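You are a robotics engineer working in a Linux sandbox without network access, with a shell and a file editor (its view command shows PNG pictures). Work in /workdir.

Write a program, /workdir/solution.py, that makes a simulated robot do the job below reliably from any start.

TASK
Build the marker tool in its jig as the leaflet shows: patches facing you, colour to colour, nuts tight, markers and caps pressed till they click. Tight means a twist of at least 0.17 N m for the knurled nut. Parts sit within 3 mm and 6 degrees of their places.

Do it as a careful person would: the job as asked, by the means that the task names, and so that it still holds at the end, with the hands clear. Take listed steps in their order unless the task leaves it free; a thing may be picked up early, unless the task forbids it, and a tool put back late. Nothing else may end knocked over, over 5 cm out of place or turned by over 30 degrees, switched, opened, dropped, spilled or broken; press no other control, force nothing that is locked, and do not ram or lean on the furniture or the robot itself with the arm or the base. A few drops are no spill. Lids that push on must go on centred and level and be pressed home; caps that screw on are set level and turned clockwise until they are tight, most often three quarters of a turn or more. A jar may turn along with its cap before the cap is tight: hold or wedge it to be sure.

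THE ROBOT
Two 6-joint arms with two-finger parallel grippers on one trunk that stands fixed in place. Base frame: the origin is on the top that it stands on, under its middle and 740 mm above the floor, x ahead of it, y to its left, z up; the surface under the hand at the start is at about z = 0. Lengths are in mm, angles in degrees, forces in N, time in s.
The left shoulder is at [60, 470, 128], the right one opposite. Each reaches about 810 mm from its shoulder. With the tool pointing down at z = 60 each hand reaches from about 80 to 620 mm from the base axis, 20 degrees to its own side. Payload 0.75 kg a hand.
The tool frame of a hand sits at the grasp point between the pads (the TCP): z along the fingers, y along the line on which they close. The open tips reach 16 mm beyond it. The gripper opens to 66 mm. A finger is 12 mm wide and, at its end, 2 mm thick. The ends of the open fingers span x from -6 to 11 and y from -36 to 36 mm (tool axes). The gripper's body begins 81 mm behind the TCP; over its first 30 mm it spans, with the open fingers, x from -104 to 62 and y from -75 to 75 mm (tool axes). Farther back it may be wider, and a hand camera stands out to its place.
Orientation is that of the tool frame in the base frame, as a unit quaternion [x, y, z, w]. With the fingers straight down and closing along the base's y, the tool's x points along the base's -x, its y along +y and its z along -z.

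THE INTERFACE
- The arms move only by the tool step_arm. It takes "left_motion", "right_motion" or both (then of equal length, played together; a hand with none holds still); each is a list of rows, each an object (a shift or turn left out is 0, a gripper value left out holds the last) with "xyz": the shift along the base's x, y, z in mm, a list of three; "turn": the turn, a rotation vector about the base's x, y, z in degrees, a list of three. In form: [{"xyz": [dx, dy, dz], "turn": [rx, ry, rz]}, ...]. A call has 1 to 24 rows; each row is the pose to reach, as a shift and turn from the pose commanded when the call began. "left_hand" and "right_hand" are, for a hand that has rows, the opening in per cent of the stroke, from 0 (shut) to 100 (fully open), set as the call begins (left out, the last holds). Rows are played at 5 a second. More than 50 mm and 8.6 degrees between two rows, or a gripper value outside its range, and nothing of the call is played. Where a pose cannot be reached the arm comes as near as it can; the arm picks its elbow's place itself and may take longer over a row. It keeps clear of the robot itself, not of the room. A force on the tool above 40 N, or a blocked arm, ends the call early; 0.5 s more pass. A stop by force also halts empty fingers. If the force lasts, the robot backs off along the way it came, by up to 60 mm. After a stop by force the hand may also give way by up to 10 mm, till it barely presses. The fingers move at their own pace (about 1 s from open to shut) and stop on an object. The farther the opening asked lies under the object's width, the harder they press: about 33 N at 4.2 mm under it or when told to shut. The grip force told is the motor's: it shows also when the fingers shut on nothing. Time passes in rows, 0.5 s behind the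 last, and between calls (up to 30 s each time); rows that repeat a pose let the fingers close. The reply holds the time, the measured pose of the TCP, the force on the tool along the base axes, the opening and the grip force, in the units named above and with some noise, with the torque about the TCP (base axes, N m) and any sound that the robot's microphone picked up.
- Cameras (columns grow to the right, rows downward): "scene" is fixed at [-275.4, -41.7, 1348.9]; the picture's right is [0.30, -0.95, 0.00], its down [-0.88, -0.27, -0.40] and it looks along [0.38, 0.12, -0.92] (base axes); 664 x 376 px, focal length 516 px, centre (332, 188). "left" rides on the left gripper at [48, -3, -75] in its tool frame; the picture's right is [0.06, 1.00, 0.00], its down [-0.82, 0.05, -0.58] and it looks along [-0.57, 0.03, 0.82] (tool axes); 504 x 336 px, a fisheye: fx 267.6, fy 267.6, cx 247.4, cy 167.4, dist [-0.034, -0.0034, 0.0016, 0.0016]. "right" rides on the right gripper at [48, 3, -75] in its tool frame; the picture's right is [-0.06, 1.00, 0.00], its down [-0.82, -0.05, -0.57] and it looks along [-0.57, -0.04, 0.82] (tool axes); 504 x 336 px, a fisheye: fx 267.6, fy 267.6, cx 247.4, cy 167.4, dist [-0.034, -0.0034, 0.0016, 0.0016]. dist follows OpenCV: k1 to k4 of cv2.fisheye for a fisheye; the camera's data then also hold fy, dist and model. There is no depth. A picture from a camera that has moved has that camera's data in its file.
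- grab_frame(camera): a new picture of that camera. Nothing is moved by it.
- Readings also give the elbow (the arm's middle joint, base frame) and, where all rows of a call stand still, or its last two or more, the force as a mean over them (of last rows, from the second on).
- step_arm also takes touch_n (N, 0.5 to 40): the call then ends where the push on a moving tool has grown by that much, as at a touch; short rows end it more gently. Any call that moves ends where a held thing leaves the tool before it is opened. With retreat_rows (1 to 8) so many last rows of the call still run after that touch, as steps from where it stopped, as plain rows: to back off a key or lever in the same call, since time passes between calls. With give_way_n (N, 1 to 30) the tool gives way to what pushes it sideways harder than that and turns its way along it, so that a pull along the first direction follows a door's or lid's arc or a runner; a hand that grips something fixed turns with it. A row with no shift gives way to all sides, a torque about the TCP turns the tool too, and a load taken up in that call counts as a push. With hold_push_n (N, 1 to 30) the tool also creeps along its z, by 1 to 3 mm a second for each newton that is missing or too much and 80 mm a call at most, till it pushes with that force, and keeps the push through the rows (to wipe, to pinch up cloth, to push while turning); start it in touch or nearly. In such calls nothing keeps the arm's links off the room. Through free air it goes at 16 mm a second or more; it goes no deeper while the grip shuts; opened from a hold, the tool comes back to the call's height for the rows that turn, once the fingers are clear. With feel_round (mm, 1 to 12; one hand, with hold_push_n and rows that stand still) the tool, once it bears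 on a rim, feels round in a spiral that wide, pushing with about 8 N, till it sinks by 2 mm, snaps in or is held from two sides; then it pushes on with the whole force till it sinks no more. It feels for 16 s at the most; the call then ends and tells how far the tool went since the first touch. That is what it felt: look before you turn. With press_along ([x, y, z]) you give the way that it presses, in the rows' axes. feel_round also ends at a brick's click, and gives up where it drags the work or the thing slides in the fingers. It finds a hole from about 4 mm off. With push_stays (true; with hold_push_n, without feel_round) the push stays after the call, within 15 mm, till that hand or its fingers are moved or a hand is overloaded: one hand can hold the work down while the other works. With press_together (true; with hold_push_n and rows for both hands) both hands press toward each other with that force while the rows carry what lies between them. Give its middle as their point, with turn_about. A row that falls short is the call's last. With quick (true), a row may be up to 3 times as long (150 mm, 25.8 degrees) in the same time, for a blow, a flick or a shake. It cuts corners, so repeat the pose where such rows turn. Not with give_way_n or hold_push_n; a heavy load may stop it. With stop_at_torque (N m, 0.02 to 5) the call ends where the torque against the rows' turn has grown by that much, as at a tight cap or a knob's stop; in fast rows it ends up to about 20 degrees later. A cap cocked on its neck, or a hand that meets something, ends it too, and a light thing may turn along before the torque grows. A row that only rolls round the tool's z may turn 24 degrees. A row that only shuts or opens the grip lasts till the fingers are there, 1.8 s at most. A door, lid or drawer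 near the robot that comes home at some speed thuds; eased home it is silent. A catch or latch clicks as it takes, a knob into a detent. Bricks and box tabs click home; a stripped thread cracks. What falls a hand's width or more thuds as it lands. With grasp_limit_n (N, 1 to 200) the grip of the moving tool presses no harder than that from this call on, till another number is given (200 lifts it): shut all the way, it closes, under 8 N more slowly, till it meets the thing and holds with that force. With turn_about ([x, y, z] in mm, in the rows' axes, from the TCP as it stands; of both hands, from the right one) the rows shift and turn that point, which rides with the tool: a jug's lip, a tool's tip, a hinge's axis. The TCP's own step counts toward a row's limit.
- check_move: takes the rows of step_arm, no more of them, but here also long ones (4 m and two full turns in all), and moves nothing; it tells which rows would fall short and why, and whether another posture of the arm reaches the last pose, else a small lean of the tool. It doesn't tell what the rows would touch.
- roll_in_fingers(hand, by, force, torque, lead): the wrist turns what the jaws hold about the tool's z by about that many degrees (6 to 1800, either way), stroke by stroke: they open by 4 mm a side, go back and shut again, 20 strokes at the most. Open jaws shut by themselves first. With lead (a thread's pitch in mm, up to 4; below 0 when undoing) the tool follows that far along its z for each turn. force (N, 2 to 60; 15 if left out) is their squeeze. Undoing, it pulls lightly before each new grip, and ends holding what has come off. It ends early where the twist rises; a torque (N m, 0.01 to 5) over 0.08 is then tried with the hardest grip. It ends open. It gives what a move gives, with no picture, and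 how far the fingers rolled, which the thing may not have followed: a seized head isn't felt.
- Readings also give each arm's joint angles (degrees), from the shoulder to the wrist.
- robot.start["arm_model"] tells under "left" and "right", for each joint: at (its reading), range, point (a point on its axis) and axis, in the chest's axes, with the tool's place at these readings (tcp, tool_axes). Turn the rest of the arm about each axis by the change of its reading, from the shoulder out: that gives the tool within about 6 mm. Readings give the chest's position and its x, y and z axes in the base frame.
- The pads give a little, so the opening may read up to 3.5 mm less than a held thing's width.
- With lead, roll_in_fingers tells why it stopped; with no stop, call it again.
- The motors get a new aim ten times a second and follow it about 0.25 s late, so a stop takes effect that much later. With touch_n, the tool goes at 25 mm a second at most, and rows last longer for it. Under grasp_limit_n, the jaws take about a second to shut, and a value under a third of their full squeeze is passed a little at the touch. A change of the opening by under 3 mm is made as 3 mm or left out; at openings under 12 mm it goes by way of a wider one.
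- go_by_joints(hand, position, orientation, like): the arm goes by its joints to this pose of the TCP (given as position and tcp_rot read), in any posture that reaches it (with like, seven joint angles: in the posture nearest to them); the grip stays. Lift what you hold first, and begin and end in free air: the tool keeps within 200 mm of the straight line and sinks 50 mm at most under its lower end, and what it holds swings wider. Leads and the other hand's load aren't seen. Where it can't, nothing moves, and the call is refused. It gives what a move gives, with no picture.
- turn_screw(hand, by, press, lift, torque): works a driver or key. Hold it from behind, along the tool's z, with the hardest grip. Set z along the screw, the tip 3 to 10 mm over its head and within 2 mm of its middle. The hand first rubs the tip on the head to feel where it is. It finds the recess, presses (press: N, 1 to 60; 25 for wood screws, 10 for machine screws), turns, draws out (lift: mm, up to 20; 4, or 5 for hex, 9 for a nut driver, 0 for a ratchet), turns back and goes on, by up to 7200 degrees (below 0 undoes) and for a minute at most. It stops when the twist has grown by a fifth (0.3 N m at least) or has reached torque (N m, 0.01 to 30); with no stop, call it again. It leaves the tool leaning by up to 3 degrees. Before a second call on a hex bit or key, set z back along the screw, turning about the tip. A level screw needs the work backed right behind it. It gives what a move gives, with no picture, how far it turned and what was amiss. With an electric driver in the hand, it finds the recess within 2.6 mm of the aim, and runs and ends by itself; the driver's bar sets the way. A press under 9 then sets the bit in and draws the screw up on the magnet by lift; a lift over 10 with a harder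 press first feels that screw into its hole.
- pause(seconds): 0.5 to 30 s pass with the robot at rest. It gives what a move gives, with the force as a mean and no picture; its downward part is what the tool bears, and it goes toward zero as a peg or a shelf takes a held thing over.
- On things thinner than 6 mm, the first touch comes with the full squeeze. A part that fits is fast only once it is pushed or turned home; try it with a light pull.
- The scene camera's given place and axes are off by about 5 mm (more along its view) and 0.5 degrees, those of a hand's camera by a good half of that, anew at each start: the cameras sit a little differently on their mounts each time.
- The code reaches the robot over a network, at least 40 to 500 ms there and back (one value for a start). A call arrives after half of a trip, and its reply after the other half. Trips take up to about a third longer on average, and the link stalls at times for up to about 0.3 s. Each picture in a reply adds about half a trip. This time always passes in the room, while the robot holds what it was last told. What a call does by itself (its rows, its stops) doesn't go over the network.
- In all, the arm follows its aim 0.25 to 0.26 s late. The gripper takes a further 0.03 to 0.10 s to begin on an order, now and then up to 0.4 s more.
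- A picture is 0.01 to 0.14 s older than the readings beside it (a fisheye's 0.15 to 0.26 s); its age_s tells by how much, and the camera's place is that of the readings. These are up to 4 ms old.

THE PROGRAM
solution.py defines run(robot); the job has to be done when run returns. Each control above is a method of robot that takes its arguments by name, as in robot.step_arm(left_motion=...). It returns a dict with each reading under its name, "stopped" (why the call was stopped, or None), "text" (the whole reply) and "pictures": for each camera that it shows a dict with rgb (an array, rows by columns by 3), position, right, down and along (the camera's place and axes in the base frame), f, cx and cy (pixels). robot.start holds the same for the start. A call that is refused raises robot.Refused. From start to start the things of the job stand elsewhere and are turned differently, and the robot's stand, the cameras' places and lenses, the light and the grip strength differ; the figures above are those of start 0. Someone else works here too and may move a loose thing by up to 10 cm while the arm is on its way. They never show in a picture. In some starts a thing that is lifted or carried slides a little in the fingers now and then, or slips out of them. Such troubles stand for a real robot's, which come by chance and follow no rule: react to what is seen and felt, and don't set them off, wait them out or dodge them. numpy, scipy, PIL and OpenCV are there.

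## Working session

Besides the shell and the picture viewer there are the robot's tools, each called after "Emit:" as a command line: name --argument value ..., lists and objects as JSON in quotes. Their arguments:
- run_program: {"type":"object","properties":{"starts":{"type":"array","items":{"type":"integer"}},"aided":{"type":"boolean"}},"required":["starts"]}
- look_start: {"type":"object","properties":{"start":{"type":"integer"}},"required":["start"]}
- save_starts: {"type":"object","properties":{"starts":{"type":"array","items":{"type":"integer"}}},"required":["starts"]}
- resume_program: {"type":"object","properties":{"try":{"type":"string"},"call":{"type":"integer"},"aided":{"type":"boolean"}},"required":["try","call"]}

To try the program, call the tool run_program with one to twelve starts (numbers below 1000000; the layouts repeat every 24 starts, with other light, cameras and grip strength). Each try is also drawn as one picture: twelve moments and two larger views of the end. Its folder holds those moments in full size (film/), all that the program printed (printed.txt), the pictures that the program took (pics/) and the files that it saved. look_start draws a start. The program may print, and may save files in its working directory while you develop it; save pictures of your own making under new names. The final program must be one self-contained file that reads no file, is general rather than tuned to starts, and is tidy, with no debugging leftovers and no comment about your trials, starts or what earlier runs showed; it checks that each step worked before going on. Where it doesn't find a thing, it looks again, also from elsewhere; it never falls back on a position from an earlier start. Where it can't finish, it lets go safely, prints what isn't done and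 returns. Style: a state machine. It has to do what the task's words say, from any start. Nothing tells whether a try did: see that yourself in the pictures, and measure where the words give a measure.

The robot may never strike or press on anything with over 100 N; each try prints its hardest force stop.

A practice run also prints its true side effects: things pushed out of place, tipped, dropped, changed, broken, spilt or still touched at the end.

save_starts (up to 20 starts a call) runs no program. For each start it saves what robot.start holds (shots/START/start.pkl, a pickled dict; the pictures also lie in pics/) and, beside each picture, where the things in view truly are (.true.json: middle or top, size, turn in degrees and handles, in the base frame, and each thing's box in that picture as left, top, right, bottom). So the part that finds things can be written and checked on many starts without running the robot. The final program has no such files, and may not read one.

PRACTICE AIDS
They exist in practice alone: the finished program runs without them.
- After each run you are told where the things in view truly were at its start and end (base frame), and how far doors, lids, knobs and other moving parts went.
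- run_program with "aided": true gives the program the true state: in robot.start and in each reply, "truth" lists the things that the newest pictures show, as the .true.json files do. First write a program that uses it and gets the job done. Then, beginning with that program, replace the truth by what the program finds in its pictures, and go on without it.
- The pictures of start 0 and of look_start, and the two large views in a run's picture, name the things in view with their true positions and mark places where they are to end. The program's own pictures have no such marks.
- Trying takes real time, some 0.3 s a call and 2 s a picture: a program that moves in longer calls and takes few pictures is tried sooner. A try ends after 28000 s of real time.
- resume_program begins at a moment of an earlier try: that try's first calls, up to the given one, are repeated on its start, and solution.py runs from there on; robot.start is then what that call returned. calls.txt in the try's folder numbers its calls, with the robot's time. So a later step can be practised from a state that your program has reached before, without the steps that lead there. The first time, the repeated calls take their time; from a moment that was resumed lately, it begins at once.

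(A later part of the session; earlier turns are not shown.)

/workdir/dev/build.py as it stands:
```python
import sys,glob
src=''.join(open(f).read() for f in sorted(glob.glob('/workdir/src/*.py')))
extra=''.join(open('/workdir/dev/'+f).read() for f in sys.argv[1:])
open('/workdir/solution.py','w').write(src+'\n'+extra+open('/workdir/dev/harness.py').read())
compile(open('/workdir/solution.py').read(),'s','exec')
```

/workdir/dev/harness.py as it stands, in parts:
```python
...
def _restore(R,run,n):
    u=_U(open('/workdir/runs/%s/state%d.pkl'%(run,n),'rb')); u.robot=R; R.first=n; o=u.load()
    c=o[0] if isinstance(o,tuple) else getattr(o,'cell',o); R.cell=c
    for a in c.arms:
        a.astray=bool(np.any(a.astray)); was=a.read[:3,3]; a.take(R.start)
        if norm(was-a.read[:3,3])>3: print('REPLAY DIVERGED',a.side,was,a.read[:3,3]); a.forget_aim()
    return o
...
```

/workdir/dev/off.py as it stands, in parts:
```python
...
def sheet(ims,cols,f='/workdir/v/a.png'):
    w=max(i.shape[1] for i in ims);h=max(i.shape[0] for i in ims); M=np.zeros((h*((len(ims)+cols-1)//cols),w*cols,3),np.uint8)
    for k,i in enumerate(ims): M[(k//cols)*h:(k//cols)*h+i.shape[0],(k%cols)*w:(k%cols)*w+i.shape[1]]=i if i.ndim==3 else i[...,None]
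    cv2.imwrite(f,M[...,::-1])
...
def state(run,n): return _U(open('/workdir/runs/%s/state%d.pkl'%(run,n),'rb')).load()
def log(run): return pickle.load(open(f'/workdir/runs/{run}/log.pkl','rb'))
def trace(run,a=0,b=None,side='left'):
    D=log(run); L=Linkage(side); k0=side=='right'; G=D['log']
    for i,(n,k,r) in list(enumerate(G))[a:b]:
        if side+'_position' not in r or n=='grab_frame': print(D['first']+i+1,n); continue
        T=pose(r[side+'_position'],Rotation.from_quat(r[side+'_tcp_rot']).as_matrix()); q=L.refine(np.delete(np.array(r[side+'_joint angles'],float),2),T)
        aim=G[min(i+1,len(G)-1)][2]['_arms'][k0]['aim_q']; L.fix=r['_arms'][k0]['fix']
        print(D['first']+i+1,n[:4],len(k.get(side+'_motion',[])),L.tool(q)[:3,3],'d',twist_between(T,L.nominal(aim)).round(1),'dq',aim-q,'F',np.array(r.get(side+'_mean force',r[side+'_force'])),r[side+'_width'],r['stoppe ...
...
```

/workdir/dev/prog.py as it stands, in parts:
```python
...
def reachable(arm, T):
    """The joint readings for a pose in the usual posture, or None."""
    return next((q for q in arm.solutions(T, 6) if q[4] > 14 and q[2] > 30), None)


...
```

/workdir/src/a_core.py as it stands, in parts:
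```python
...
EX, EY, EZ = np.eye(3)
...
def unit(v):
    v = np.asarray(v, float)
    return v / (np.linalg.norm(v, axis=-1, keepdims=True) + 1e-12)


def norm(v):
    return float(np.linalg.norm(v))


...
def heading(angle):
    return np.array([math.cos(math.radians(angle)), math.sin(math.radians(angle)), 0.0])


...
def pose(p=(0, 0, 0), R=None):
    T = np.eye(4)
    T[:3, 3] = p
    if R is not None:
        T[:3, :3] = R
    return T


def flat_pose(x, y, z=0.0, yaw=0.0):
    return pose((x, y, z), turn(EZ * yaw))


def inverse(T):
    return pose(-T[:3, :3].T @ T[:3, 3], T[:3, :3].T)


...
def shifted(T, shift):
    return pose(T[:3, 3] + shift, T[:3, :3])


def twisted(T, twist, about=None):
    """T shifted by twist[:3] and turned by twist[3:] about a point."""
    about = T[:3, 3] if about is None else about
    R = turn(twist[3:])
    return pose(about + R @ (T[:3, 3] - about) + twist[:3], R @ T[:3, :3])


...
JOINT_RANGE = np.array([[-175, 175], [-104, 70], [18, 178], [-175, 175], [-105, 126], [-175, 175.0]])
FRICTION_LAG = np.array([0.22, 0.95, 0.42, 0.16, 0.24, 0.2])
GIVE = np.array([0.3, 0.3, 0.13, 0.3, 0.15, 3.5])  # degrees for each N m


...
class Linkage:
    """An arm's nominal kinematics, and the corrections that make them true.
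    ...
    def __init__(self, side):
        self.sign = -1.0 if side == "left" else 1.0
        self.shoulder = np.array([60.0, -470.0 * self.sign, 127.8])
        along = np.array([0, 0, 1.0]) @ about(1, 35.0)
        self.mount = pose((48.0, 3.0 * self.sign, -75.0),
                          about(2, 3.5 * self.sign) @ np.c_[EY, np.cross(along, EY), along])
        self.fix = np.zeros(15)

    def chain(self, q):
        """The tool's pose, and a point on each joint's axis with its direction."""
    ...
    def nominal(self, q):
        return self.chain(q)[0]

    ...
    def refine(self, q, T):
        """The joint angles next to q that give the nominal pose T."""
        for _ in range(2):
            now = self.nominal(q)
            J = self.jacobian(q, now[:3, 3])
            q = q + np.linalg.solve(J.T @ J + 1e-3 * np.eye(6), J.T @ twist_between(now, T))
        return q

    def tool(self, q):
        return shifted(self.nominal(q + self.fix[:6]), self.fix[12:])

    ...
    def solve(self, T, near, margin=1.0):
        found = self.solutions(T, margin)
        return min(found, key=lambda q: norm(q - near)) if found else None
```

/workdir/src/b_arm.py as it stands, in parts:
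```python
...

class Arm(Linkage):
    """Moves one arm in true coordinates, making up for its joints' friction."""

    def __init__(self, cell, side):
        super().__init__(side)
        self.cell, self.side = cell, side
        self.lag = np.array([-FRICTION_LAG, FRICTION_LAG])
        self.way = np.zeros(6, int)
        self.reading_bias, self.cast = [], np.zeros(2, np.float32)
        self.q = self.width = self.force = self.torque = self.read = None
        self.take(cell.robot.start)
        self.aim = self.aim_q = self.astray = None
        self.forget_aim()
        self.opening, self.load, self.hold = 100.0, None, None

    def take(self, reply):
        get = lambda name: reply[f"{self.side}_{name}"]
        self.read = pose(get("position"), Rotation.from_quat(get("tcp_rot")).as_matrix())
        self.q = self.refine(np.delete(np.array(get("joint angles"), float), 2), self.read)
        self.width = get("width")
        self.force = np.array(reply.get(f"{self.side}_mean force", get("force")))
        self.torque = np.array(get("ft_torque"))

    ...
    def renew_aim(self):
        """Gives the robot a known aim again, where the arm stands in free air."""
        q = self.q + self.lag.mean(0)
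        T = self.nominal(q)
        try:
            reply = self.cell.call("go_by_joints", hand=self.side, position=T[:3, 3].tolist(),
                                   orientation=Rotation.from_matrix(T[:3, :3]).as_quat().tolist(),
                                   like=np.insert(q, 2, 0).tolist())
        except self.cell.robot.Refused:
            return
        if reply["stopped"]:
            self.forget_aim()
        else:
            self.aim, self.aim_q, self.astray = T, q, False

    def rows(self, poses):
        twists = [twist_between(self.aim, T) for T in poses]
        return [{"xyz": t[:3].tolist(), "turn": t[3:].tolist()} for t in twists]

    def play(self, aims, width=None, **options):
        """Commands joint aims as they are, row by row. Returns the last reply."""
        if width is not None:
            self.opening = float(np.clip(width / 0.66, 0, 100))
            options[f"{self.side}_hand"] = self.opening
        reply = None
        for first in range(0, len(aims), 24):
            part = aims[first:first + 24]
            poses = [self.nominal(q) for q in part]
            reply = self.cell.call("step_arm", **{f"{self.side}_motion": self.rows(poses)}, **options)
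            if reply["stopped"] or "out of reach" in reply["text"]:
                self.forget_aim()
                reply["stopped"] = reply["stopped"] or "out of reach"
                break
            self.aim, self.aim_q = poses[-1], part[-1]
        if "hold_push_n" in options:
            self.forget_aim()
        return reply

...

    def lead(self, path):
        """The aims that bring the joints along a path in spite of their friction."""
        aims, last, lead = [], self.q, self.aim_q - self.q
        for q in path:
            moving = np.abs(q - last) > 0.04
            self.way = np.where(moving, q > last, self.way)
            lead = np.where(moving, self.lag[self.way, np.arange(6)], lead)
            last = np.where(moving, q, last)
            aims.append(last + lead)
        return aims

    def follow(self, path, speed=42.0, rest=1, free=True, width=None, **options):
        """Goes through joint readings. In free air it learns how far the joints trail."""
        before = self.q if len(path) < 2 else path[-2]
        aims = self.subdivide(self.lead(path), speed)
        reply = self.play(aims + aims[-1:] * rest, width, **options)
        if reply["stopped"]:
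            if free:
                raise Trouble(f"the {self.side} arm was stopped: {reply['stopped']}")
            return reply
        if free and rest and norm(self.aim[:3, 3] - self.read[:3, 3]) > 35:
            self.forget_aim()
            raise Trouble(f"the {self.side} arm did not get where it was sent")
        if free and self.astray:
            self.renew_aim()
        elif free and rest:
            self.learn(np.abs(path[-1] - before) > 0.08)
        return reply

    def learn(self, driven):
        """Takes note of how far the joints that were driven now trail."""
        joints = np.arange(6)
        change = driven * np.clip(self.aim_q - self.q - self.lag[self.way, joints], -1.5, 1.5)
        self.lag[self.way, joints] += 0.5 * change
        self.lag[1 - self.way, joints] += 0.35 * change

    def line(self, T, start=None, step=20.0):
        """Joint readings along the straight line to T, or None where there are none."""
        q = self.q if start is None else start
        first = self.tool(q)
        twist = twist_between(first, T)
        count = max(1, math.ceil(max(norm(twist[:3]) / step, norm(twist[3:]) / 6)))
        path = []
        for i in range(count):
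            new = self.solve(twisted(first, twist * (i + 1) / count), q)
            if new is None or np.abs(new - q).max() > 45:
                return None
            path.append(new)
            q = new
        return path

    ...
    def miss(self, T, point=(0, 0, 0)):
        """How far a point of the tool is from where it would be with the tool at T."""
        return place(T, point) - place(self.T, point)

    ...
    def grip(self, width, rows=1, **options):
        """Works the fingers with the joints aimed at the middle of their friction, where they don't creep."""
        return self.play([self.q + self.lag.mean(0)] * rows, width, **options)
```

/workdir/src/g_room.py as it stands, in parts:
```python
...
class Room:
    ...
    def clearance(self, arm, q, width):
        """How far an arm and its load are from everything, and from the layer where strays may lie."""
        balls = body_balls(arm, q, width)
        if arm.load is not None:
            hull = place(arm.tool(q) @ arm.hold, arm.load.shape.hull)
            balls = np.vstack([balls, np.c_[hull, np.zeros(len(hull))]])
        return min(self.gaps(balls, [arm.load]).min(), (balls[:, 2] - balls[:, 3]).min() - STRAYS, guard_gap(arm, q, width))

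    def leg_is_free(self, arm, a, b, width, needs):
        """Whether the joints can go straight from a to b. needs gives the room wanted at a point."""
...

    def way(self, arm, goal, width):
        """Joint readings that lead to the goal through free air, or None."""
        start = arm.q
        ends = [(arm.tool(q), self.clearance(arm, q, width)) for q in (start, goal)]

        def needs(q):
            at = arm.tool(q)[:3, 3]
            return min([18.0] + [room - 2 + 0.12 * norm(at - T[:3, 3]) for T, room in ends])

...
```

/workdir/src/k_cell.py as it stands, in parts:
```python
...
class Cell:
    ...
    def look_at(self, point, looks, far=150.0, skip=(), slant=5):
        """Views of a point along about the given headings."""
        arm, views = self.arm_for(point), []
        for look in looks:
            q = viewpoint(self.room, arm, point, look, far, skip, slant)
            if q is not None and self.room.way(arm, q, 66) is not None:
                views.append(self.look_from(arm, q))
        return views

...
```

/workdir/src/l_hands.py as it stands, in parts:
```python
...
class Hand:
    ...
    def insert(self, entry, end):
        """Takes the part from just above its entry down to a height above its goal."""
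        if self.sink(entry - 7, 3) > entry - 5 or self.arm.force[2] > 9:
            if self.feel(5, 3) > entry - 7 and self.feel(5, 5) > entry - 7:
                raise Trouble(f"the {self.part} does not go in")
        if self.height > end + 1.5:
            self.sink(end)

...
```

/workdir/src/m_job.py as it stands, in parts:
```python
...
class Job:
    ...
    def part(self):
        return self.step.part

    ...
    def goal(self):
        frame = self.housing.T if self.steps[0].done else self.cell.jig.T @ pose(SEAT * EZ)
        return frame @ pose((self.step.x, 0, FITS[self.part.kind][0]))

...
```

Emit:
resume_program --try "034_start26" --call 488 --aided true

```text
start 26: the program ran to its end; ended at 914 s after 24 calls; force stops 0; side effects: head marker purple is still touched; picture: runs/035_start26/film.png
truly, at the start (base frame, mm): tool housing middle [402.0, 161.0, 49.0], turned 169.0 degrees; retaining plate middle [393.0, 430.0, 21.0], turned -67.0 degrees; coil spring middle [171.0, 155.0, 15.0], turned 155.0 degrees; orange plunger middle [528.0, 539.0, 25.0], turned 155.0 degrees; coil spring middle [173.0, 358.0, 15.0], turned 122.0 degrees; purple plunger middle [120.0, 267.0, 25.0], turned 130.0 degrees; coil spring middle [516.0, 466.0, 15.0], turned 14.0 degrees; teal plunger middle [439.0, 243.0, 25.0], turned -77.0 degrees; orange marker middle [405.0, -19.0, 69.0], turned 96.0 degrees; orange marker cap middle [258.0, -62.0, 8.0], turned 118.0 degrees; purple marker middle [411.0, -70.0, 69.0], turned 96.0 degrees; purple marker cap middle [308.0, 66.0, 8.0], turned -36.0 degrees; teal marker middle [399.0, 33.0, 69.0], turned 96.0 degrees; teal marker cap middle [105.0, 3.0, 8.0], turned 72.0 degrees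; knurled nut middle [204.0, 58.0, 8.0], turned -116.0 degrees; knurled nut middle [430.0, -145.0, 8.0], turned 127.0 degrees
truly, at the end (base frame, mm): tool housing middle [270.0, 215.0, 59.0], turned -90.0 degrees; retaining plate middle [270.0, 216.0, 95.0], turned -90.0 degrees; orange plunger middle [270.0, 246.0, 81.0], turned 107.0 degrees; purple plunger middle [270.0, 215.0, 81.0], turned 128.0 degrees; teal plunger middle [270.0, 185.0, 81.0], turned -89.0 degrees; orange marker middle [404.0, -16.0, 69.0], turned 97.0 degrees; orange marker cap middle [258.0, -62.0, 8.0], turned 118.0 degrees; purple marker middle [269.0, 216.0, 171.0], turned 60.0 degrees; purple marker cap middle [306.0, 68.0, 8.0], turned -37.0 degrees; teal marker middle [270.0, 185.0, 127.0], turned 92.0 degrees; teal marker cap middle [105.0, 3.0, 8.0], turned 72.0 degrees; knurled nut middle [270.0, 281.0, 108.0], turned -137.0 degrees; knurled nut middle [430.0, -145.0, 8.0], turned 127.0 degrees; clamp bar middle [368.0, -541.0, 8.0], turned -91.0 degrees; peg board middle [365.0, 418.0, 10.0], turned -67.0 degrees; contour slice middle [325.0, -310.0, 31.0], turned -91.0 degrees
  check [-0.48  0.1  -1.36 -0.25  0.75 -0.  ] 0.51
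[489 t=0] teal marker
purple marker left  cost 9.5 lean 35 23.4 31.4
  pick purple marker [ 0.26  0.9  -0.91 -0.29  0.12  0.04] 0.84
  pick purple marker [-0.12  0.14 -0.16  0.1   0.3  -0.03] 0.85
  grip 10.5 [-0.04  1.11 -0.1  -0.25  0.03  0.17]
trouble: the left arm did not get where it was sent
trouble: the left arm did not get where it was sent
  hold [-0.05  0.47  0.01  0.15 -0.1  -0.1 ] [0.6  0.6  0.59 0.32] 10.5
  anchor [ 0.06  0.41 -0.76  0.    0.    0.  ] 0.77
  hold [ 0.03  0.31 -0.04  0.26 -0.1  -0.18] [0.56 0.56 0.49 0.43] 10.5
  anchor [ 0.15  0.65 -0.55  0.    0.    0.  ] 0.7
  aligned True [ 0.02  0.34 42.51] [ 0.31 -0.27 -0.28]
not done: purple marker, orange marker, teal cap, purple cap, orange cap
real 24 s cpu 3 s
```

```bash
cd /workdir; cat runs/035_start26/printed.txt | head -120
```

```text
  check [-0.48  0.1  -1.36 -0.25  0.75 -0.  ] 0.51
[489 t=0] teal marker
purple marker left  cost 9.5 lean 35 23.4 31.4
  pick purple marker [ 0.26  0.9  -0.91 -0.29  0.12  0.04] 0.84
  pick purple marker [-0.12  0.14 -0.16  0.1   0.3  -0.03] 0.85
  grip 10.5 [-0.04  1.11 -0.1  -0.25  0.03  0.17]
trouble: the left arm did not get where it was sent
trouble: the left arm did not get where it was sent
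  hold [-0.05  0.47  0.01  0.15 -0.1  -0.1 ] [0.6  0.6  0.59 0.32] 10.5
  anchor [ 0.06  0.41 -0.76  0.    0.    0.  ] 0.77
  hold [ 0.03  0.31 -0.04  0.26 -0.1  -0.18] [0.56 0.56 0.49 0.43] 10.5
  anchor [ 0.15  0.65 -0.55  0.    0.    0.  ] 0.7
  aligned True [ 0.02  0.34 42.51] [ 0.31 -0.27 -0.28]
not done: purple marker, orange marker, teal cap, purple cap, orange cap
real 24 s cpu 3 s
```

```bash
cd /workdir; python3 - <<'E'
import sys; sys.path.insert(0,'dev')
from off import *
trace('035_start26',0,20)
D=log('035_start26')
for n,k,r in D['log'][5:14]:
    if n=='step_arm': print(r['left_joint angles'],r['left_position'], r['text'].split('\n')[-1][:200])
E
```

```text
489 grab_frame
490 step 15 [383.64 -62.71 101.91] d [ 3.3 -3.3 10.4 -1.6 -0.8  0.3] dq [-0.11 -0.39 -0.78 -0.34 -0.46  0.51] F [-6.46 13.78 -0.85] 23.4 
491 grab_frame
492 step 4 [395.59 -67.04  85.79] d [ 3.5 -3.7 10.2 -1.4 -0.9 -0.1] dq [-0.14 -0.37 -0.77 -0.23 -0.57  0.03] F [-7.38 14.55 -0.13] 23.4 
493 grab_frame
494 step 4 [405.95 -72.31  69.8 ] d [ 3.1 -4.  10.4 -1.5 -0.7 -0.1] dq [-0.12 -0.38 -0.82 -0.04 -0.52 -0.02] F [-7.76 15.17 -0.03] 23.4 
495 step 2 [407.66 -71.92  70.61] d [ 3.  -5.1 28.3 -2.6 -1.8 -0.3] dq [ 0.04 -1.92 -0.84 -0.48 -0.38 -0.01] F [-4.1  5.7 -2.8] 23.4 
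496 step 2 [407.35 -73.7   72.49] d [ 0.1 -4.6 26.4 -2.2 -1.2 -0.2] dq [ 0.19 -1.83 -0.93  0.    0.25 -0.1 ] F [ 2.  -2.1 -2.2] 23.4 
497 step 2 [406.25 -73.41  71.61] d [-0.4 -3.9  9.5 -0.9 -0.5 -0.2] dq [ 0.19 -0.37 -0.83  0.02  0.12 -0.07] F [-5.4 12.9 -1.3] 23.4 
498 step 5 [406.15 -73.51  71.52] d [ 1.2 -2.7 15.7 -1.4 -0.8  0.1] dq [ 0.04 -1.06 -0.57 -0.12  0.05  0.12] F [-0.55  1.02  0.72] 10.5 
499 step 7 [406.01 -72.88 108.74] d [ 0. -0.  0.  0.  0.  0.] dq [0. 0. 0. 0. 0. 0.] F [-0.34  1.07 -6.01] 10.5 
500 step 2 [406.53 -76.06 125.  ] d [ 0.2  1.2 -0.6 -0.2 -0.3 -0. ] dq [-0.02 -0.58  1.32 -0.43 -0.95  0.46] F [-0.9  2.1 -7. ] 10.5 
501 step 20 [268.74 210.79 236.9 ] d [ 0.  0.  0. -0.  0. -0.] dq [0. 0. 0. 0. 0. 0.] F [ 1.38 -1.48  4.16] 10.5 
502 step 2 [269.03 210.49 237.09] d [-0.6  0.7  9.5 -1.1 -1.2 -0.1] dq [-0.04 -1.18 -0.35  0.07 -0.08 -0.25] F [ 4.1 -3.6  0.2] 10.5 
503 step 3 [269.14 210.5  237.3 ] d [-0.7  0.7  9.3 -0.9 -1.2 -0.1] dq [ 0.04 -1.12 -0.41 -0.12  0.03 -0.07] F [ 3.   -2.85  0.1 ] 10.5 
504 go_b 0 [269.35 210.6  237.4 ] d [-0.5  0.3  9.6 -1.1 -1.2  0.1] dq [ 0.09 -1.13 -0.4  -0.12 -0.15  0.21] F [ 1.1 -1.4 -3. ] 10.5 
505 step 4 [267.69 214.07 200.43] d [ 0.4 -0.4 -0.4 -0.3 -0.1  0. ] dq [-0.06 -0.03  0.24  0.23 -0.49 -0.2 ] F [1.1  0.78 4.49] 10.5 
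506 step 4 [268.57 214.97 184.45] d [ 0.7 -0.4  0.2 -0.3  0.1  0.2] dq [-0.18  0.06  0.02  0.41 -0.24 -0.14] F [-0.77 -0.61  5.05] 10.5 
507 grab_frame
508 step 3 [266.73 213.68 175.65] d [ 0.6 -0.5  0.7 -0.2 -0.2 -0. ] dq [ 0.   -0.02 -0.02  0.03 -0.23 -0.11] F [-0.39  0.21  3.78] 10.5 
[63.8, 46.4, 0.0, 54.5, -27.5, 55.1, 49.2] [409.3, -68.6, 70.3] chest axes: [[1.0, 0.0, 0.0], [0.0, 1.0, 0.0], [0.0, 0.0, 1.0]]
[63.7, 46.4, 0.0, 54.4, -27.5, 55.0, 49.2] [411.0, -68.2, 71.1] chest axes: [[1.0, 0.0, 0.0], [0.0, 1.0, 0.0], [0.0, 0.0, 1.0]]
[63.8, 46.4, 0.0, 54.4, -28.0, 54.8, 49.2] [410.7, -70.0, 73.0] chest axes: [[1.0, 0.0, 0.0], [0.0, 1.0, 0.0], [0.0, 0.0, 1.0]]
[63.8, 46.4, 0.0, 54.3, -27.6, 55.0, 49.2] [409.6, -69.7, 72.1] chest axes: [[1.0, 0.0, 0.0], [0.0, 1.0, 0.0], [0.0, 0.0, 1.0]]
[63.8, 46.4, 0.0, 54.3, -27.6, 55.0, 49.3] [409.5, -69.8, 72.0] chest axes: [[1.0, 0.0, 0.0], [0.0, 1.0, 0.0], [0.0, 0.0, 1.0]]
[63.8, 45.4, 0.0, 48.8, -25.5, 61.7, 45.5] [409.3, -68.8, 109.2] chest axes: [[1.0, 0.0, 0.0], [0.0, 1.0, 0.0], [0.0, 0.0, 1.0]]
[63.8, 44.8, 0.0, 47.1, -25.0, 62.5, 45.2] [409.8, -71.9, 125.4] chest axes: [[1.0, 0.0, 0.0], [0.0, 1.0, 0.0], [0.0, 0.0, 1.0]]
[44.2, -27.1, 0.0, 122.3, 14.1, 50.4, -23.9] [269.5, 214.2, 235.1] chest axes: [[1.0, 0.0, 0.0], [0.0, 1.0, 0.0], [0.0, 0.0, 1.0]]
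[44.1, -27.1, 0.0, 122.3, 14.2, 50.2, -23.7] [269.8, 213.9, 235.3] chest axes: [[1.0, 0.0, 0.0], [0.0, 1.0, 0.0], [0.0, 0.0, 1.0]]
```

```bash
cd /workdir; cat > dev/t42.py <<'E'
from off import *
import os
def data(runs,side='left'):
    L=Linkage(side); rows=[]; k0=side=='right'
    for run in runs:
        if not os.path.exists(f'/workdir/runs/{run}/log.pkl'): continue
        G=log(run)['log']; last=None; ok=False
        for i,(n,k,r) in enumerate(G[:-1]):
            if side+'_position' not in r or '_arms' not in r: continue
            T=pose(r[side+'_position'],Rotation.from_quat(r[side+'_tcp_rot']).as_matrix()); q=L.refine(np.delete(np.array(r[side+'_joint angles'],float),2),T)
            if n=='go_by_joints' and k['hand']==side: ok=True
            if r['stopped'] or 'hold_push_n' in k: ok=False
            m=k.get(side+'_motion')
            if ok and m and len(m)>2 and m[-1]==m[-2] and last is not None and abs(r[side+'_force'][2])<9:
                aim=G[i+1][2]['_arms'][k0]['aim_q']; was=r['_arms'][k0]['aim_q']
                A0=L.nominal(was); j=max(n for n in range(len(m)) if m[n]!=m[-1]) if any(x!=m[-1] for x in m) else None
                if j is not None:
                    qb=L.refine(L.refine(aim,twisted(A0,np.r_[m[j]['xyz'],m[j]['turn']])),twisted(A0,np.r_[m[j]['xyz'],m[j]['turn']]))
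                    rows.append(np.r_[q,aim-q,aim-qb,q-last])
            last=q
    return np.array(rows)
def levers(L,q):
    T,p,ax=L.chain(q); out=heading(L.sign*q[0]); r=lambda x,o:(x-o)@out
    hand=p[3]+T[:3,2]*100
    return np.array([r(p[2],p[0]),r(p[3],p[2]),r(hand,p[3]),np.cross(hand-p[3],-EZ)@ax[3],np.cross(hand-p[3],-EZ)@ax[4]])
if __name__=='__main__':
    runs=sys.argv[1:] or [os.path.basename(p) for p in sorted(glob.glob('/workdir/runs/0[23]*_start26'))]
    A=data(runs); L=Linkage('left'); V=np.array([levers(L,q) for q in A[:,:6]]); print(len(A)); ims=[]
    for j in range(6):
        x=[V[:,0]+V[:,1]*.8+V[:,2]*.6,V[:,0]+V[:,1]*.8+V[:,2]*.6,V[:,1]+V[:,2]*.75,V[:,3],V[:,4],A[:,5]][j]
        im=np.full((300,400,3),255,np.uint8); y=A[:,6+j]; lo,hi=np.percentile(y,[0.5,99.5])
        for way,col in((1,(200,0,0)),(-1,(0,0,220))):
            s=(A[:,12+j]*way>0.05)&(A[:,18+j]*way>0.3)
            if s.sum()>5:
                k=np.polyfit(x[s],y[s],1); print(j+1,way,s.sum(),'slope/100',round(k[0]*100,3),'at0',round(k[1],2),'res',np.std(y[s]-np.polyval(k,x[s])).round(2),'sd',y[s].std().round(2))
                if j in(1,2):
                    B=np.c_[V[s,:3]/100,np.ones(s.sum())]; k=np.linalg.lstsq(B,y[s],rcond=None)[0]; print('    ',k,np.std(y[s]-B@k).round(2))
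            for a,b in zip(x[s],y[s]): cv2.circle(im,(int(20+360*(a-x.min())/np.ptp(x)),int(280-250*(b-lo)/(hi-lo))),2,col,-1)
        cv2.putText(im,'q%d x %.0f..%.0f dq %.2f..%.2f'%(j+1,x.min(),x.max(),lo,hi),(5,15),0,0.5,(0,0,0),1); ims.append(im)
    sheet(ims,3)
E
cd dev; python3 t42.py
```

```text
197
1 1 16 slope/100 0.039 at0 0.01 res 0.12 sd 0.13
1 -1 13 slope/100 0.091 at0 -0.42 res 0.15 sd 0.17
2 1 33 slope/100 -0.15 at0 0.35 res 0.09 sd 0.16
     [-0.16 -0.04 -0.21  0.13] 0.09
2 -1 21 slope/100 -0.583 at0 -0.09 res 0.12 sd 0.5
     [-0.58 -0.06 -0.13 -1.28] 0.11
3 1 40 slope/100 -0.075 at0 0.32 res 0.16 sd 0.16
     [ 0.03 -0.31  0.16  0.96] 0.15
3 -1 20 slope/100 -0.221 at0 -0.07 res 0.16 sd 0.17
     [ 0.11  0.07 -0.56 -0.98] 0.14
4 1 11 slope/100 -2.214 at0 0.14 res 0.16 sd 0.19
4 -1 14 slope/100 -0.666 at0 -0.07 res 0.12 sd 0.14
5 1 19 slope/100 -0.148 at0 0.16 res 0.2 sd 0.2
5 -1 42 slope/100 -0.086 at0 -0.32 res 0.16 sd 0.16
6 1 17 slope/100 0.081 at0 0.14 res 0.19 sd 0.2
6 -1 54 slope/100 -0.311 at0 -0.45 res 0.65 sd 0.67
```

View /workdir/v/a.png

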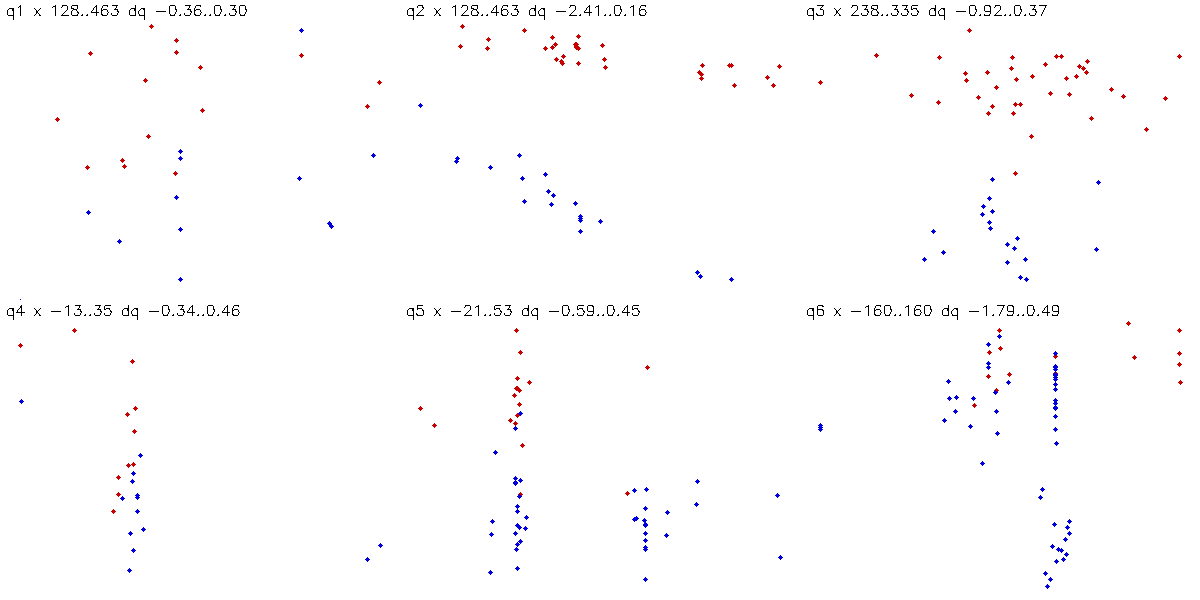

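```bash
cd /workdir; python3 - <<'E'
p='/workdir/src/a_core.py'; s=open(p).read()
s=s.replace("FRICTION_LAG = np.array([0.22, 0.95, 0.42, 0.16, 0.24, 0.2])\n","")
s=s.replace("GIVE = np.array([0.3, 0.3, 0.13, 0.3, 0.15, 3.5])  # degrees for each N m\n","")
open(p,'w').write(s)
p='/workdir/src/b_arm.py'; s=open(p).read()
s=s.replace('''class Arm(Linkage):''','''# How far each joint trails its aim: an offset, its sag for 100 mm of its load's lever, its friction, and
# the friction's growth with that lever. The values are refined as the arm moves.
LAG = np.array([[0, 0, 0.17, 0], [0.1, -0.36, 0.22, 0.21], [0.1, -0.18, 0.2, 0.09],
                [0, 0, 0.12, 0], [-0.05, -0.15, 0.22, 0], [0, 0, 0.2, 0]])
LAG_SPREAD = np.array([[0.1, 0, 0.08, 0], [0.15, 0.15, 0.1, 0.08], [0.15, 0.07, 0.1, 0.04],
                       [0.1, 0.2, 0.07, 0], [0.1, 0.2, 0.08, 0.1], [0.1, 0, 0.08, 0]])
GIVE = np.array([0.3, 0.3, 0.13, 0.3, 0.15, 3.5])  # degrees for each N m


class Arm(Linkage):''')
s=s.replace('''        self.lag = np.array([-FRICTION_LAG, FRICTION_LAG])
        self.way = np.zeros(6, int)
''','''        self.lag_model, self.lag_doubt = LAG.copy(), np.array([np.diag(spread ** 2) for spread in LAG_SPREAD])
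        self.way = np.zeros(6)
''')
s=s.replace("q = self.q + self.lag.mean(0)","q = self.q + self.lag(self.q, 0)")
s=s.replace("[self.q + self.lag.mean(0)] * rows","[self.q + self.lag(self.q, 0)] * rows")
s=s.replace('''    def lead(self, path):''','''    def lag_terms(self, q, way):
        T, points, axes = self.chain(q)
        masses = ((points[2], 0.2 * (np.arange(6) < 2)), (points[3], 0.2), (points[3] + 100 * T[:3, 2], 0.6))
        lever = sum(share * (np.cross(EZ, at - points) * axes).sum(1) for at, share in masses) / 100
        return np.c_[np.ones(6), lever, way * np.ones(6), way * np.abs(lever)]

    def lag(self, q, way):
        """How far the aims lie from joints that turn up (1) or down (-1), or rest free of friction (0)."""
        return (self.lag_terms(q, way) * self.lag_model).sum(1)

    def lead(self, path):''')
s=s.replace('''            self.way = np.where(moving, q > last, self.way)
            lead = np.where(moving, self.lag[self.way, np.arange(6)], lead)
''','''            self.way = np.where(moving, np.sign(q - last), self.way)
            lead = np.where(moving, self.lag(q, self.way), lead)
''')
s=s.replace("norm(self.aim[:3, 3] - self.read[:3, 3]) > 35","norm(self.miss(self.tool(path[-1]))) > 30")
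a=s.index("        joints = np.arange(6)\n"); b=s.index("    def line(self")
s=s[:a]+'''        terms, surprise = self.lag_terms(self.q, self.way), self.aim_q - self.q - self.lag(self.q, self.way)
        for j in np.flatnonzero(driven):
            doubt = self.lag_doubt[j]
            doubt[0, 0] += 0.04 ** 2 + 0.1 * min(max(abs(surprise[j]) - 0.3, 0), 0.5) ** 2
            gain = doubt @ terms[j] / (terms[j] @ doubt @ terms[j] + 0.15 ** 2)
            self.lag_model[j] += gain * np.clip(surprise[j], -0.8, 0.8)
            doubt -= np.outer(gain, terms[j] @ doubt)

'''+s[b:]
open(p,'w').write(s)
E
grep -n "lag\b\|\.lag" src/*.py | grep -v "lag_" ; python3 - <<'E'
import sys; sys.path.insert(0,'/workdir/dev')
from off import *
import t42
L=Linkage('left'); a=Arm.__new__(Arm); Linkage.__init__(a,'left'); a.lag_model=LAG.copy()
q=np.array([63.8,46.4,54.3,-27.6,55,49.2]); print(t42.levers(L,q), a.lag_terms(q,1)[:,1], a.lag(q,1), a.lag(q,-1))
E
cat > dev/x7.py <<'E'
_LIMIT=1200
def _STOP(job,where=None): return job.step.troubles>1
def run(robot):
    job=_restore(robot,'034_start26',488); c=job.cell; c.clicks=0
    for a in c.arms: del a.lag; a.lag_model, a.lag_doubt = LAG.copy(), np.array([np.diag(spread ** 2) for spread in LAG_SPREAD]); a.way=np.zeros(6)
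    job.run(job.check)
E
python3 dev/build.py x7.py
```

```text
src/b_arm.py:47:        q = self.q + self.lag(self.q, 0)
src/b_arm.py:101:    def lag(self, q, way):
src/b_arm.py:111:            lead = np.where(moving, self.lag(q, self.way), lead)
src/b_arm.py:184:        return self.play([self.q + self.lag(self.q, 0)] * rows, width, **options)
[258.63 294.78  42.88  37.29  34.74] [ 0.    5.2   2.62  0.22  0.21 -0.  ] [ 0.17 -0.46  0.06  0.12  0.14  0.2 ] [-0.17 -3.09 -0.81 -0.12 -0.3  -0.2 ]
```

Emit:
resume_program --try "034_start26" --call 488 --aided true

```text
start 26: the program ran to its end; ended at 922 s after 30 calls; force stops 0; side effects: head marker purple is still touched; picture: runs/036_start26/film.png
truly, at the start (base frame, mm): tool housing middle [402.0, 161.0, 49.0], turned 169.0 degrees; retaining plate middle [393.0, 430.0, 21.0], turned -67.0 degrees; coil spring middle [171.0, 155.0, 15.0], turned 155.0 degrees; orange plunger middle [528.0, 539.0, 25.0], turned 155.0 degrees; coil spring middle [173.0, 358.0, 15.0], turned 122.0 degrees; purple plunger middle [120.0, 267.0, 25.0], turned 130.0 degrees; coil spring middle [516.0, 466.0, 15.0], turned 14.0 degrees; teal plunger middle [439.0, 243.0, 25.0], turned -77.0 degrees; orange marker middle [405.0, -19.0, 69.0], turned 96.0 degrees; orange marker cap middle [258.0, -62.0, 8.0], turned 118.0 degrees; purple marker middle [411.0, -70.0, 69.0], turned 96.0 degrees; purple marker cap middle [308.0, 66.0, 8.0], turned -36.0 degrees; teal marker middle [399.0, 33.0, 69.0], turned 96.0 degrees; teal marker cap middle [105.0, 3.0, 8.0], turned 72.0 degrees; knurled nut middle [204.0, 58.0, 8.0], turned -116.0 degrees; knurled nut middle [430.0, -145.0, 8.0], turned 127.0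 degrees
truly, at the end (base frame, mm): tool housing middle [270.0, 215.0, 59.0], turned -90.0 degrees; retaining plate middle [270.0, 216.0, 95.0], turned -90.0 degrees; orange plunger middle [270.0, 246.0, 81.0], turned 107.0 degrees; purple plunger middle [270.0, 215.0, 81.0], turned 128.0 degrees; teal plunger middle [270.0, 185.0, 81.0], turned -89.0 degrees; orange marker middle [405.0, -18.0, 69.0], turned 96.0 degrees; orange marker cap middle [258.0, -62.0, 8.0], turned 118.0 degrees; purple marker middle [268.0, 216.0, 172.0], turned 60.0 degrees; purple marker cap middle [308.0, 66.0, 8.0], turned -37.0 degrees; teal marker middle [270.0, 185.0, 127.0], turned 92.0 degrees; teal marker cap middle [105.0, 3.0, 8.0], turned 72.0 degrees; knurled nut middle [270.0, 281.0, 108.0], turned -137.0 degrees; knurled nut middle [430.0, -145.0, 8.0], turned 127.0 degrees; clamp bar middle [368.0, -541.0, 8.0], turned -91.0 degrees; peg board middle [365.0, 418.0, 10.0], turned -67.0 degrees; contour slice middle [325.0, -310.0, 31.0], turned -91.0 degrees
  check [-0.48  0.15 -1.29 -0.24  0.74 -0.  ] 0.49
[489 t=0] teal marker
purple marker left  cost 9.5 lean 35 23.4 31.4
  pick purple marker [ 0.01  0.88 -0.64 -0.32  0.13  0.05] 0.84
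  pick purple marker [ 0.13  0.06 -0.41  0.13  0.34 -0.04] 0.85
  grip 10.5 [ 0.55  0.98  0.41 -0.05 -0.07  0.1 ]
  hold [-0.38  1.04 -0.36 -0.34 -0.38  0.25] [0.57 0.57 0.56 0.47] 10.5
trouble: the left arm has no free way
trouble: the left arm has no free way
trouble: the left arm has no free way
trouble: the left arm has no free way
  hold [-0.2   0.75 -0.32 -0.07 -0.08  0.05] [0.6  0.6  0.6  0.48] 10.5
  anchor [-0.24  0.69 -0.7   0.    0.    0.  ] 0.77
  hold [-0.1   0.66 -0.38  0.01 -0.07 -0.01] [0.56 0.56 0.43 0.43] 10.5
  anchor [-0.17  0.85 -0.53  0.    0.    0.  ] 0.66
  aligned False [-0.71 -0.16 42.88] [ 0.12  0.18 -0.09]
not done: purple marker, orange marker, teal cap, purple cap, orange cap
real 30 s cpu 4 s
```

```bash
cd /workdir; cat runs/036_start26/printed.txt | head -100
```

```text
  check [-0.48  0.15 -1.29 -0.24  0.74 -0.  ] 0.49
[489 t=0] teal marker
purple marker left  cost 9.5 lean 35 23.4 31.4
  pick purple marker [ 0.01  0.88 -0.64 -0.32  0.13  0.05] 0.84
  pick purple marker [ 0.13  0.06 -0.41  0.13  0.34 -0.04] 0.85
  grip 10.5 [ 0.55  0.98  0.41 -0.05 -0.07  0.1 ]
  hold [-0.38  1.04 -0.36 -0.34 -0.38  0.25] [0.57 0.57 0.56 0.47] 10.5
trouble: the left arm has no free way
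trouble: the left arm has no free way
trouble: the left arm has no free way
trouble: the left arm has no free way
  hold [-0.2   0.75 -0.32 -0.07 -0.08  0.05] [0.6  0.6  0.6  0.48] 10.5
  anchor [-0.24  0.69 -0.7   0.    0.    0.  ] 0.77
  hold [-0.1   0.66 -0.38  0.01 -0.07 -0.01] [0.56 0.56 0.43 0.43] 10.5
  anchor [-0.17  0.85 -0.53  0.    0.    0.  ] 0.66
  aligned False [-0.71 -0.16 42.88] [ 0.12  0.18 -0.09]
not done: purple marker, orange marker, teal cap, purple cap, orange cap
real 30 s cpu 4 s
```

```bash
cd /workdir; python3 - <<'E'
p='/workdir/src/g_room.py'; s=open(p).read()
a=s.index("    def way(self, arm, goal, width):")
s=s[:a]+'''    def way(self, arm, goal, width, thorough=True):
        """Joint readings that lead to the goal through free air, or None."""
        ends = [(arm.tool(q)[:3, 3], self.clearance(arm, q, width)) for q in (arm.q, goal)]
        for most, growth in ((18.0, 0.12), (9.0, 0.04))[:1 + thorough]:
            def needs(q):
                at = arm.tool(q)[:3, 3]
                return min([most] + [room - 2 + growth * norm(at - end) for end, room in ends])

            def free(a, b):
                key = a.tobytes() + b.tobytes()
                if key not in known:
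                    known[key] = self.leg_is_free(arm, a, b, width, needs)
                return known[key]

            known = {}
            way = plain_way(arm, goal, free)
            if way is not None:
                return way
        return grown_way(arm.q, goal, free) if thorough else None


def detours(arm, q):
    """Joint readings above and beside q."""
    T = arm.tool(q)
    out = unit((T[:3, 3] - arm.shoulder) * (1, 1, 0))
    steps = ((50, 0), (110, 0), (60, 60), (60, -60), (170, 0), (130, 110), (130, -110), (0, 90))
    found = [arm.solve(shifted(T, up * EZ + away * out), q) for up, away in steps]
    return [new for new in found if new is not None] + [q - (0, lift, 0, 0, 0, 0) for lift in (8, 16) if q[1] > 0]


def plain_way(arm, goal, free):
    """The shortest of the ways over a few likely points whose legs are all free."""
    start = arm.q
    if free(start, goal):
        return [goal]
    firsts = [q for q in detours(arm, start) if free(start, q)]
    lasts = [q for q in detours(arm, goal) if free(q, goal)]
    high = [np.r_[max(q[0], 20), -5, 85, 0, 90, q[5]] for q in (start, goal, (start + goal) / 2)]
    ways = [[q] for q in firsts + lasts + detours(arm, (start + goal) / 2) + high] + [[a, b] for a in firsts for b in lasts]
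    ways += [[a, m, b] for a in firsts[:2] for m in high for b in lasts[:2]]
    length = lambda way: np.abs(np.diff([start, *way, goal], axis=0)[:, :5]).sum() + 15 * len(way)
    for way in sorted(ways, key=length):
        if all(free(a, b) for a, b in zip([start] + way, way + [goal])):
            return way + [goal]
    return None


def grown_way(start, goal, free):
    """A way found by growing random trees from both ends till they can be joined, or None."""
    random, trees = np.random.default_rng(0), ([[start]], [[goal]])
    low = np.maximum(np.minimum(start, goal) - (30, 40, 40, 30, 30, 30), JOINT_RANGE[:, 0] + 5)
    high = np.minimum(np.maximum(start, goal) + (30, 10, 25, 30, 30, 30), JOINT_RANGE[:, 1] - 5)
    nearest = lambda tree, q: min(tree, key=lambda branch: norm(branch[-1] - q))
    for n in range(500):
        aim = random.uniform(low, high)
        branch = nearest(trees[n % 2], aim)
        new = branch[-1] + unit(aim - branch[-1]) * random.uniform(4, 25)
        if new[4] > 12 and free(branch[-1], new):
            trees[n % 2].append(branch + [new])
            other = nearest(trees[1 - n % 2], new)
            if free(new, other[-1]):
                way = (branch + [new] + other[::-1])[::1 - 2 * (n % 2)]
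                short = [0]
                while short[-1] < len(way) - 1:
                    at = short[-1]
                    short.append(next((k for k in range(len(way) - 1, at + 1, -1) if free(way[at], way[k])), at + 1))
                return [way[k] for k in short[1:]]
    return None
'''
open(p,'w').write(s)
p='/workdir/src/k_cell.py'; s=open(p).read()
s=s.replace("self.room.way(arm, q, 66) is not None","self.room.way(arm, q, 66, False) is not None")
open(p,'w').write(s)
E
cat > dev/t43.py <<'E'
from off import *
job=state('036_start26',489); c=job.cell; arm=c.left; D=log('036_start26')
i=[i for i,(n,k,r) in enumerate(D['log']) if n=='grab_frame'][3]; r=D['log'][i+1][2]
for a in c.arms: a.take(D['log'][i][2])
job.step=job.steps[11]; arm.load=job.part; arm.hold=r['_arms'][0]['hold']; job.part.T=arm.T@arm.hold
print(arm.T[:3,3], c.room.clearance(arm,arm.q,10))
for yaw in range(0,360,30):
    q=reachable(arm,shifted(job.goal@flat_pose(0,0,0,yaw),65*EZ)@inverse(arm.hold))
    if q is not None:
        t=time.time(); w=c.room.way(arm,q,10.5); print(yaw,round(c.room.clearance(arm,q,10),1),None if w is None else len(w),round(time.time()-t,2),end=' | ')
        t=time.time(); w=grown_way(arm.q,q,lambda a,b:c.room.leg_is_free(arm,a,b,10.5,lambda q:5)); print(None if w is None else len(w),round(time.time()-t,2))
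E
cd dev; python3 t43.py
```

```text
Traceback (most recent call last):
  File "/workdir/dev/t43.py", line 4, in <module>
    for a in c.arms: a.take(D['log'][i][2])
                     ~~~~~~^^^^^^^^^^^^^^^^
  File "/workdir/dev/prog.py", line 245, in take
    self.read = pose(get("position"), Rotation.from_quat(get("tcp_rot")).as_matrix())
                     ~~~^^^^^^^^^^^^
  File "/workdir/dev/prog.py", line 244, in <lambda>
    get = lambda name: reply[f"{self.side}_{name}"]
                       ~~~~~^^^^^^^^^^^^^^^^^^^^^^^
KeyError: 'left_position'
```

```bash
cd /workdir/dev; sed -i "s/a.take(D\['log'\]\[i\]\[2\])/a.take(D['log'][i-1][2])/" t43.py; python3 t43.py
```

```text
[406.72 -75.76 119.78] 16.902155026473892
0 18.5 3 0.19 | 2 0.04
30 15.5 4 0.22 | 2 0.04
60 16.4 3 0.54 | 2 0.04
90 16.6 2 0.76 | 2 0.13
120 9.7 3 0.24 | 2 0.29
150 10.9 3 0.19 | 2 0.18
180 13.2 3 0.2 | 3 0.17
240 10.8 3 0.23 | 2 0.08
270 17.7 3 0.17 | 2 0.05
300 17.3 3 0.19 | 2 0.08
330 16.1 3 0.25 | 2 0.08
```

```bash
cd /workdir; python3 dev/build.py x7.py
```

```text
(no output)
```

Emit:
resume_program --try "034_start26" --call 488 --aided true

```text
start 26: the program ran to its end; ended at 1004 s after 73 calls; force stops 0; side effects: none; picture: runs/037_start26/film.png
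truly, at the start (base frame, mm): tool housing middle [402.0, 161.0, 49.0], turned 169.0 degrees; retaining plate middle [393.0, 430.0, 21.0], turned -67.0 degrees; coil spring middle [171.0, 155.0, 15.0], turned 155.0 degrees; orange plunger middle [528.0, 539.0, 25.0], turned 155.0 degrees; coil spring middle [173.0, 358.0, 15.0], turned 122.0 degrees; purple plunger middle [120.0, 267.0, 25.0], turned 130.0 degrees; coil spring middle [516.0, 466.0, 15.0], turned 14.0 degrees; teal plunger middle [439.0, 243.0, 25.0], turned -77.0 degrees; orange marker middle [405.0, -19.0, 69.0], turned 96.0 degrees; orange marker cap middle [258.0, -62.0, 8.0], turned 118.0 degrees; purple marker middle [411.0, -70.0, 69.0], turned 96.0 degrees; purple marker cap middle [308.0, 66.0, 8.0], turned -36.0 degrees; teal marker middle [399.0, 33.0, 69.0], turned 96.0 degrees; teal marker cap middle [105.0, 3.0, 8.0], turned 72.0 degrees; knurled nut middle [204.0, 58.0, 8.0], turned -116.0 degrees; knurled nut middle [430.0, -145.0, 8.0], turned 127.0 degrees
truly, at the end (base frame, mm): tool housing middle [270.0, 215.0, 59.0], turned -90.0 degrees; retaining plate middle [270.0, 216.0, 95.0], turned -90.0 degrees; orange marker cap middle [258.0, -62.0, 8.0], turned 118.0 degrees; purple marker cap middle [308.0, 66.0, 8.0], turned -38.0 degrees; teal marker cap middle [105.0, 3.0, 8.0], turned 72.0 degrees; knurled nut middle [430.0, -145.0, 8.0], turned 127.0 degrees; clamp bar middle [368.0, -541.0, 8.0], turned -91.0 degrees; thumb nut middle [235.0, -235.0, 8.0], turned 90.0 degrees; contour slice middle [325.0, -310.0, 31.0], turned -91.0 degrees; marker stand middle [375.0, -21.0, 20.0], turned -83.0 degrees; clamp bar middle [416.0, -549.0, 8.0], turned -89.0 degrees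; contour slice middle [435.0, -310.0, 43.0], turned -89.0 degrees; spacer block middle [470.0, -445.0, 8.0], turned -2.0 degrees; contour slice middle [325.0, -206.0, 39.0], turned -88.0 degrees; thumb nut middle [235.0, -300.0, 8.0], turned 90.0 degrees; contour slice middle [325.0, -258.0, 33.0], turned -93.0 degrees
  check [-0.47  0.14 -1.29 -0.24  0.74 -0.  ] 0.5
[489 t=0] teal marker
purple marker left  cost 9.5 lean 35 23.4 31.4
  pick purple marker [ 0.12  0.85 -0.79 -0.36  0.13  0.05] 0.83
  pick purple marker [-0.11 -0.27 -0.32  0.11  0.36 -0.04] 0.77
  grip 10.5 [-0.52 -0.24 -0.82  0.01 -0.07  0.07]
  hold [-0.39  0.41 -0.17  0.24 -0.29 -0.17] [0.56 0.56 0.52 0.43] 10.5
  hold [-0.32  0.47 -0.18  0.19 -0.27 -0.14] [0.57 0.57 0.56 0.38] 10.5
  anchor [ 0.14  0.44 -0.77  0.    0.    0.  ] 0.73
  hold [-0.11  0.43 -0.3   0.21 -0.13 -0.15] [0.56 0.56 0.47 0.41] 10.5
  anchor [ 0.2   0.73 -0.4   0.    0.    0.  ] 0.7
  aligned False [ 0.14 -0.24 41.92] [ 0.09 -0.28 -0.2 ]
  sink 33 [ 0.46  0.71 33.13 -0.08 -0.27  0.08] [-0.4 -0.6  4.8] None
  sink 4 [ 0.51  0.46  2.47 -0.13 -0.14  0.18] [-0.6 -0.5  4. ] None
  sink -1 [ 0.15  0.28 -1.11 -0.19 -0.48 -0.21] [-0.2  0.8  5.9] None
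  press 10 [ 0.45 -0.12 -1.41 -0.3  -0.38 -0.08] [-0.36  1.33 14.31] None
  HEARD snap
  press 16 [ 0.24  0.12 -2.22 -0.16 -0.29  0.08] [-1.88  3.64 14.94] None
  check [-0.31  0.06 -1.29 -0.15  0.65  0.  ] 0.52
[520 t=928] purple marker
orange marker left  cost 5.2 lean 15 31.4 31.4
  pick orange marker [ 0.49  0.73 -0.63 -0.22  0.11  0.03] 0.77
  pick orange marker [ 0.03  0.19 -0.62  0.18  0.14 -0.03] 0.78
  grip 10.5 [-1.36  0.04 -1.83  0.11 -0.18 -0.27]
  hold [-0.24  0.37  0.12  0.35 -0.3  -0.1 ] [0.45 0.45 0.31 0.27] 10.5
  hold [ 0.23  0.52  0.01  0.09 -0.04 -0.02] [0.51 0.51 0.38 0.41] 10.5
  anchor [ 0.43  0.68 -0.35  0.    0.    0.  ] 0.78
  hold [ 0.23  0.51 -0.04  0.09 -0.07 -0.02] [0.46 0.46 0.38 0.4 ] 10.5
  anchor [ 0.95  0.8  -0.17  0.    0.    0.  ] 0.78
  aligned True [ 0.07  0.19 43.79] [-0.2   0.01 -0.11]
  sink 33 [-0.63  0.44 33.48  0.04  0.11 -0.07] [ 0.1 -0.2  5.3] None
  sink 4 [-0.56  0.4   3.81  0.21 -0.2  -0.31] [ 0.1 -0.6  5.4] None
  sink -1 [ 0.4   0.04 -0.48  0.21 -0.22 -0.37] [-0.5 -2.4  5.1] None
  press 10 [ 0.43 -0.21 -2.15 -0.12 -0.11 -0.38] [ 1.11 -1.25 16.72] None
  HEARD snap
  press 16 [ 0.08 -0.15 -3.15 -0.16  0.22 -0.25] [-2.09  1.19 17.37] None
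  check [ 0.43  1.23  0.04 -0.11  0.23 -0.  ] 0.42
[550 t=978] orange marker
  inspect teal cap 2 0.64 -0.5725099476169271
trouble: there is no way to take the teal cap
[556 t=993] teal cap
  inspect teal cap 2 0.65 0.5218111713925541
trouble: there is no way to take the teal cap
[561 t=1003] teal cap
not done: teal cap, purple cap, orange cap
real 91 s cpu 8 s
```

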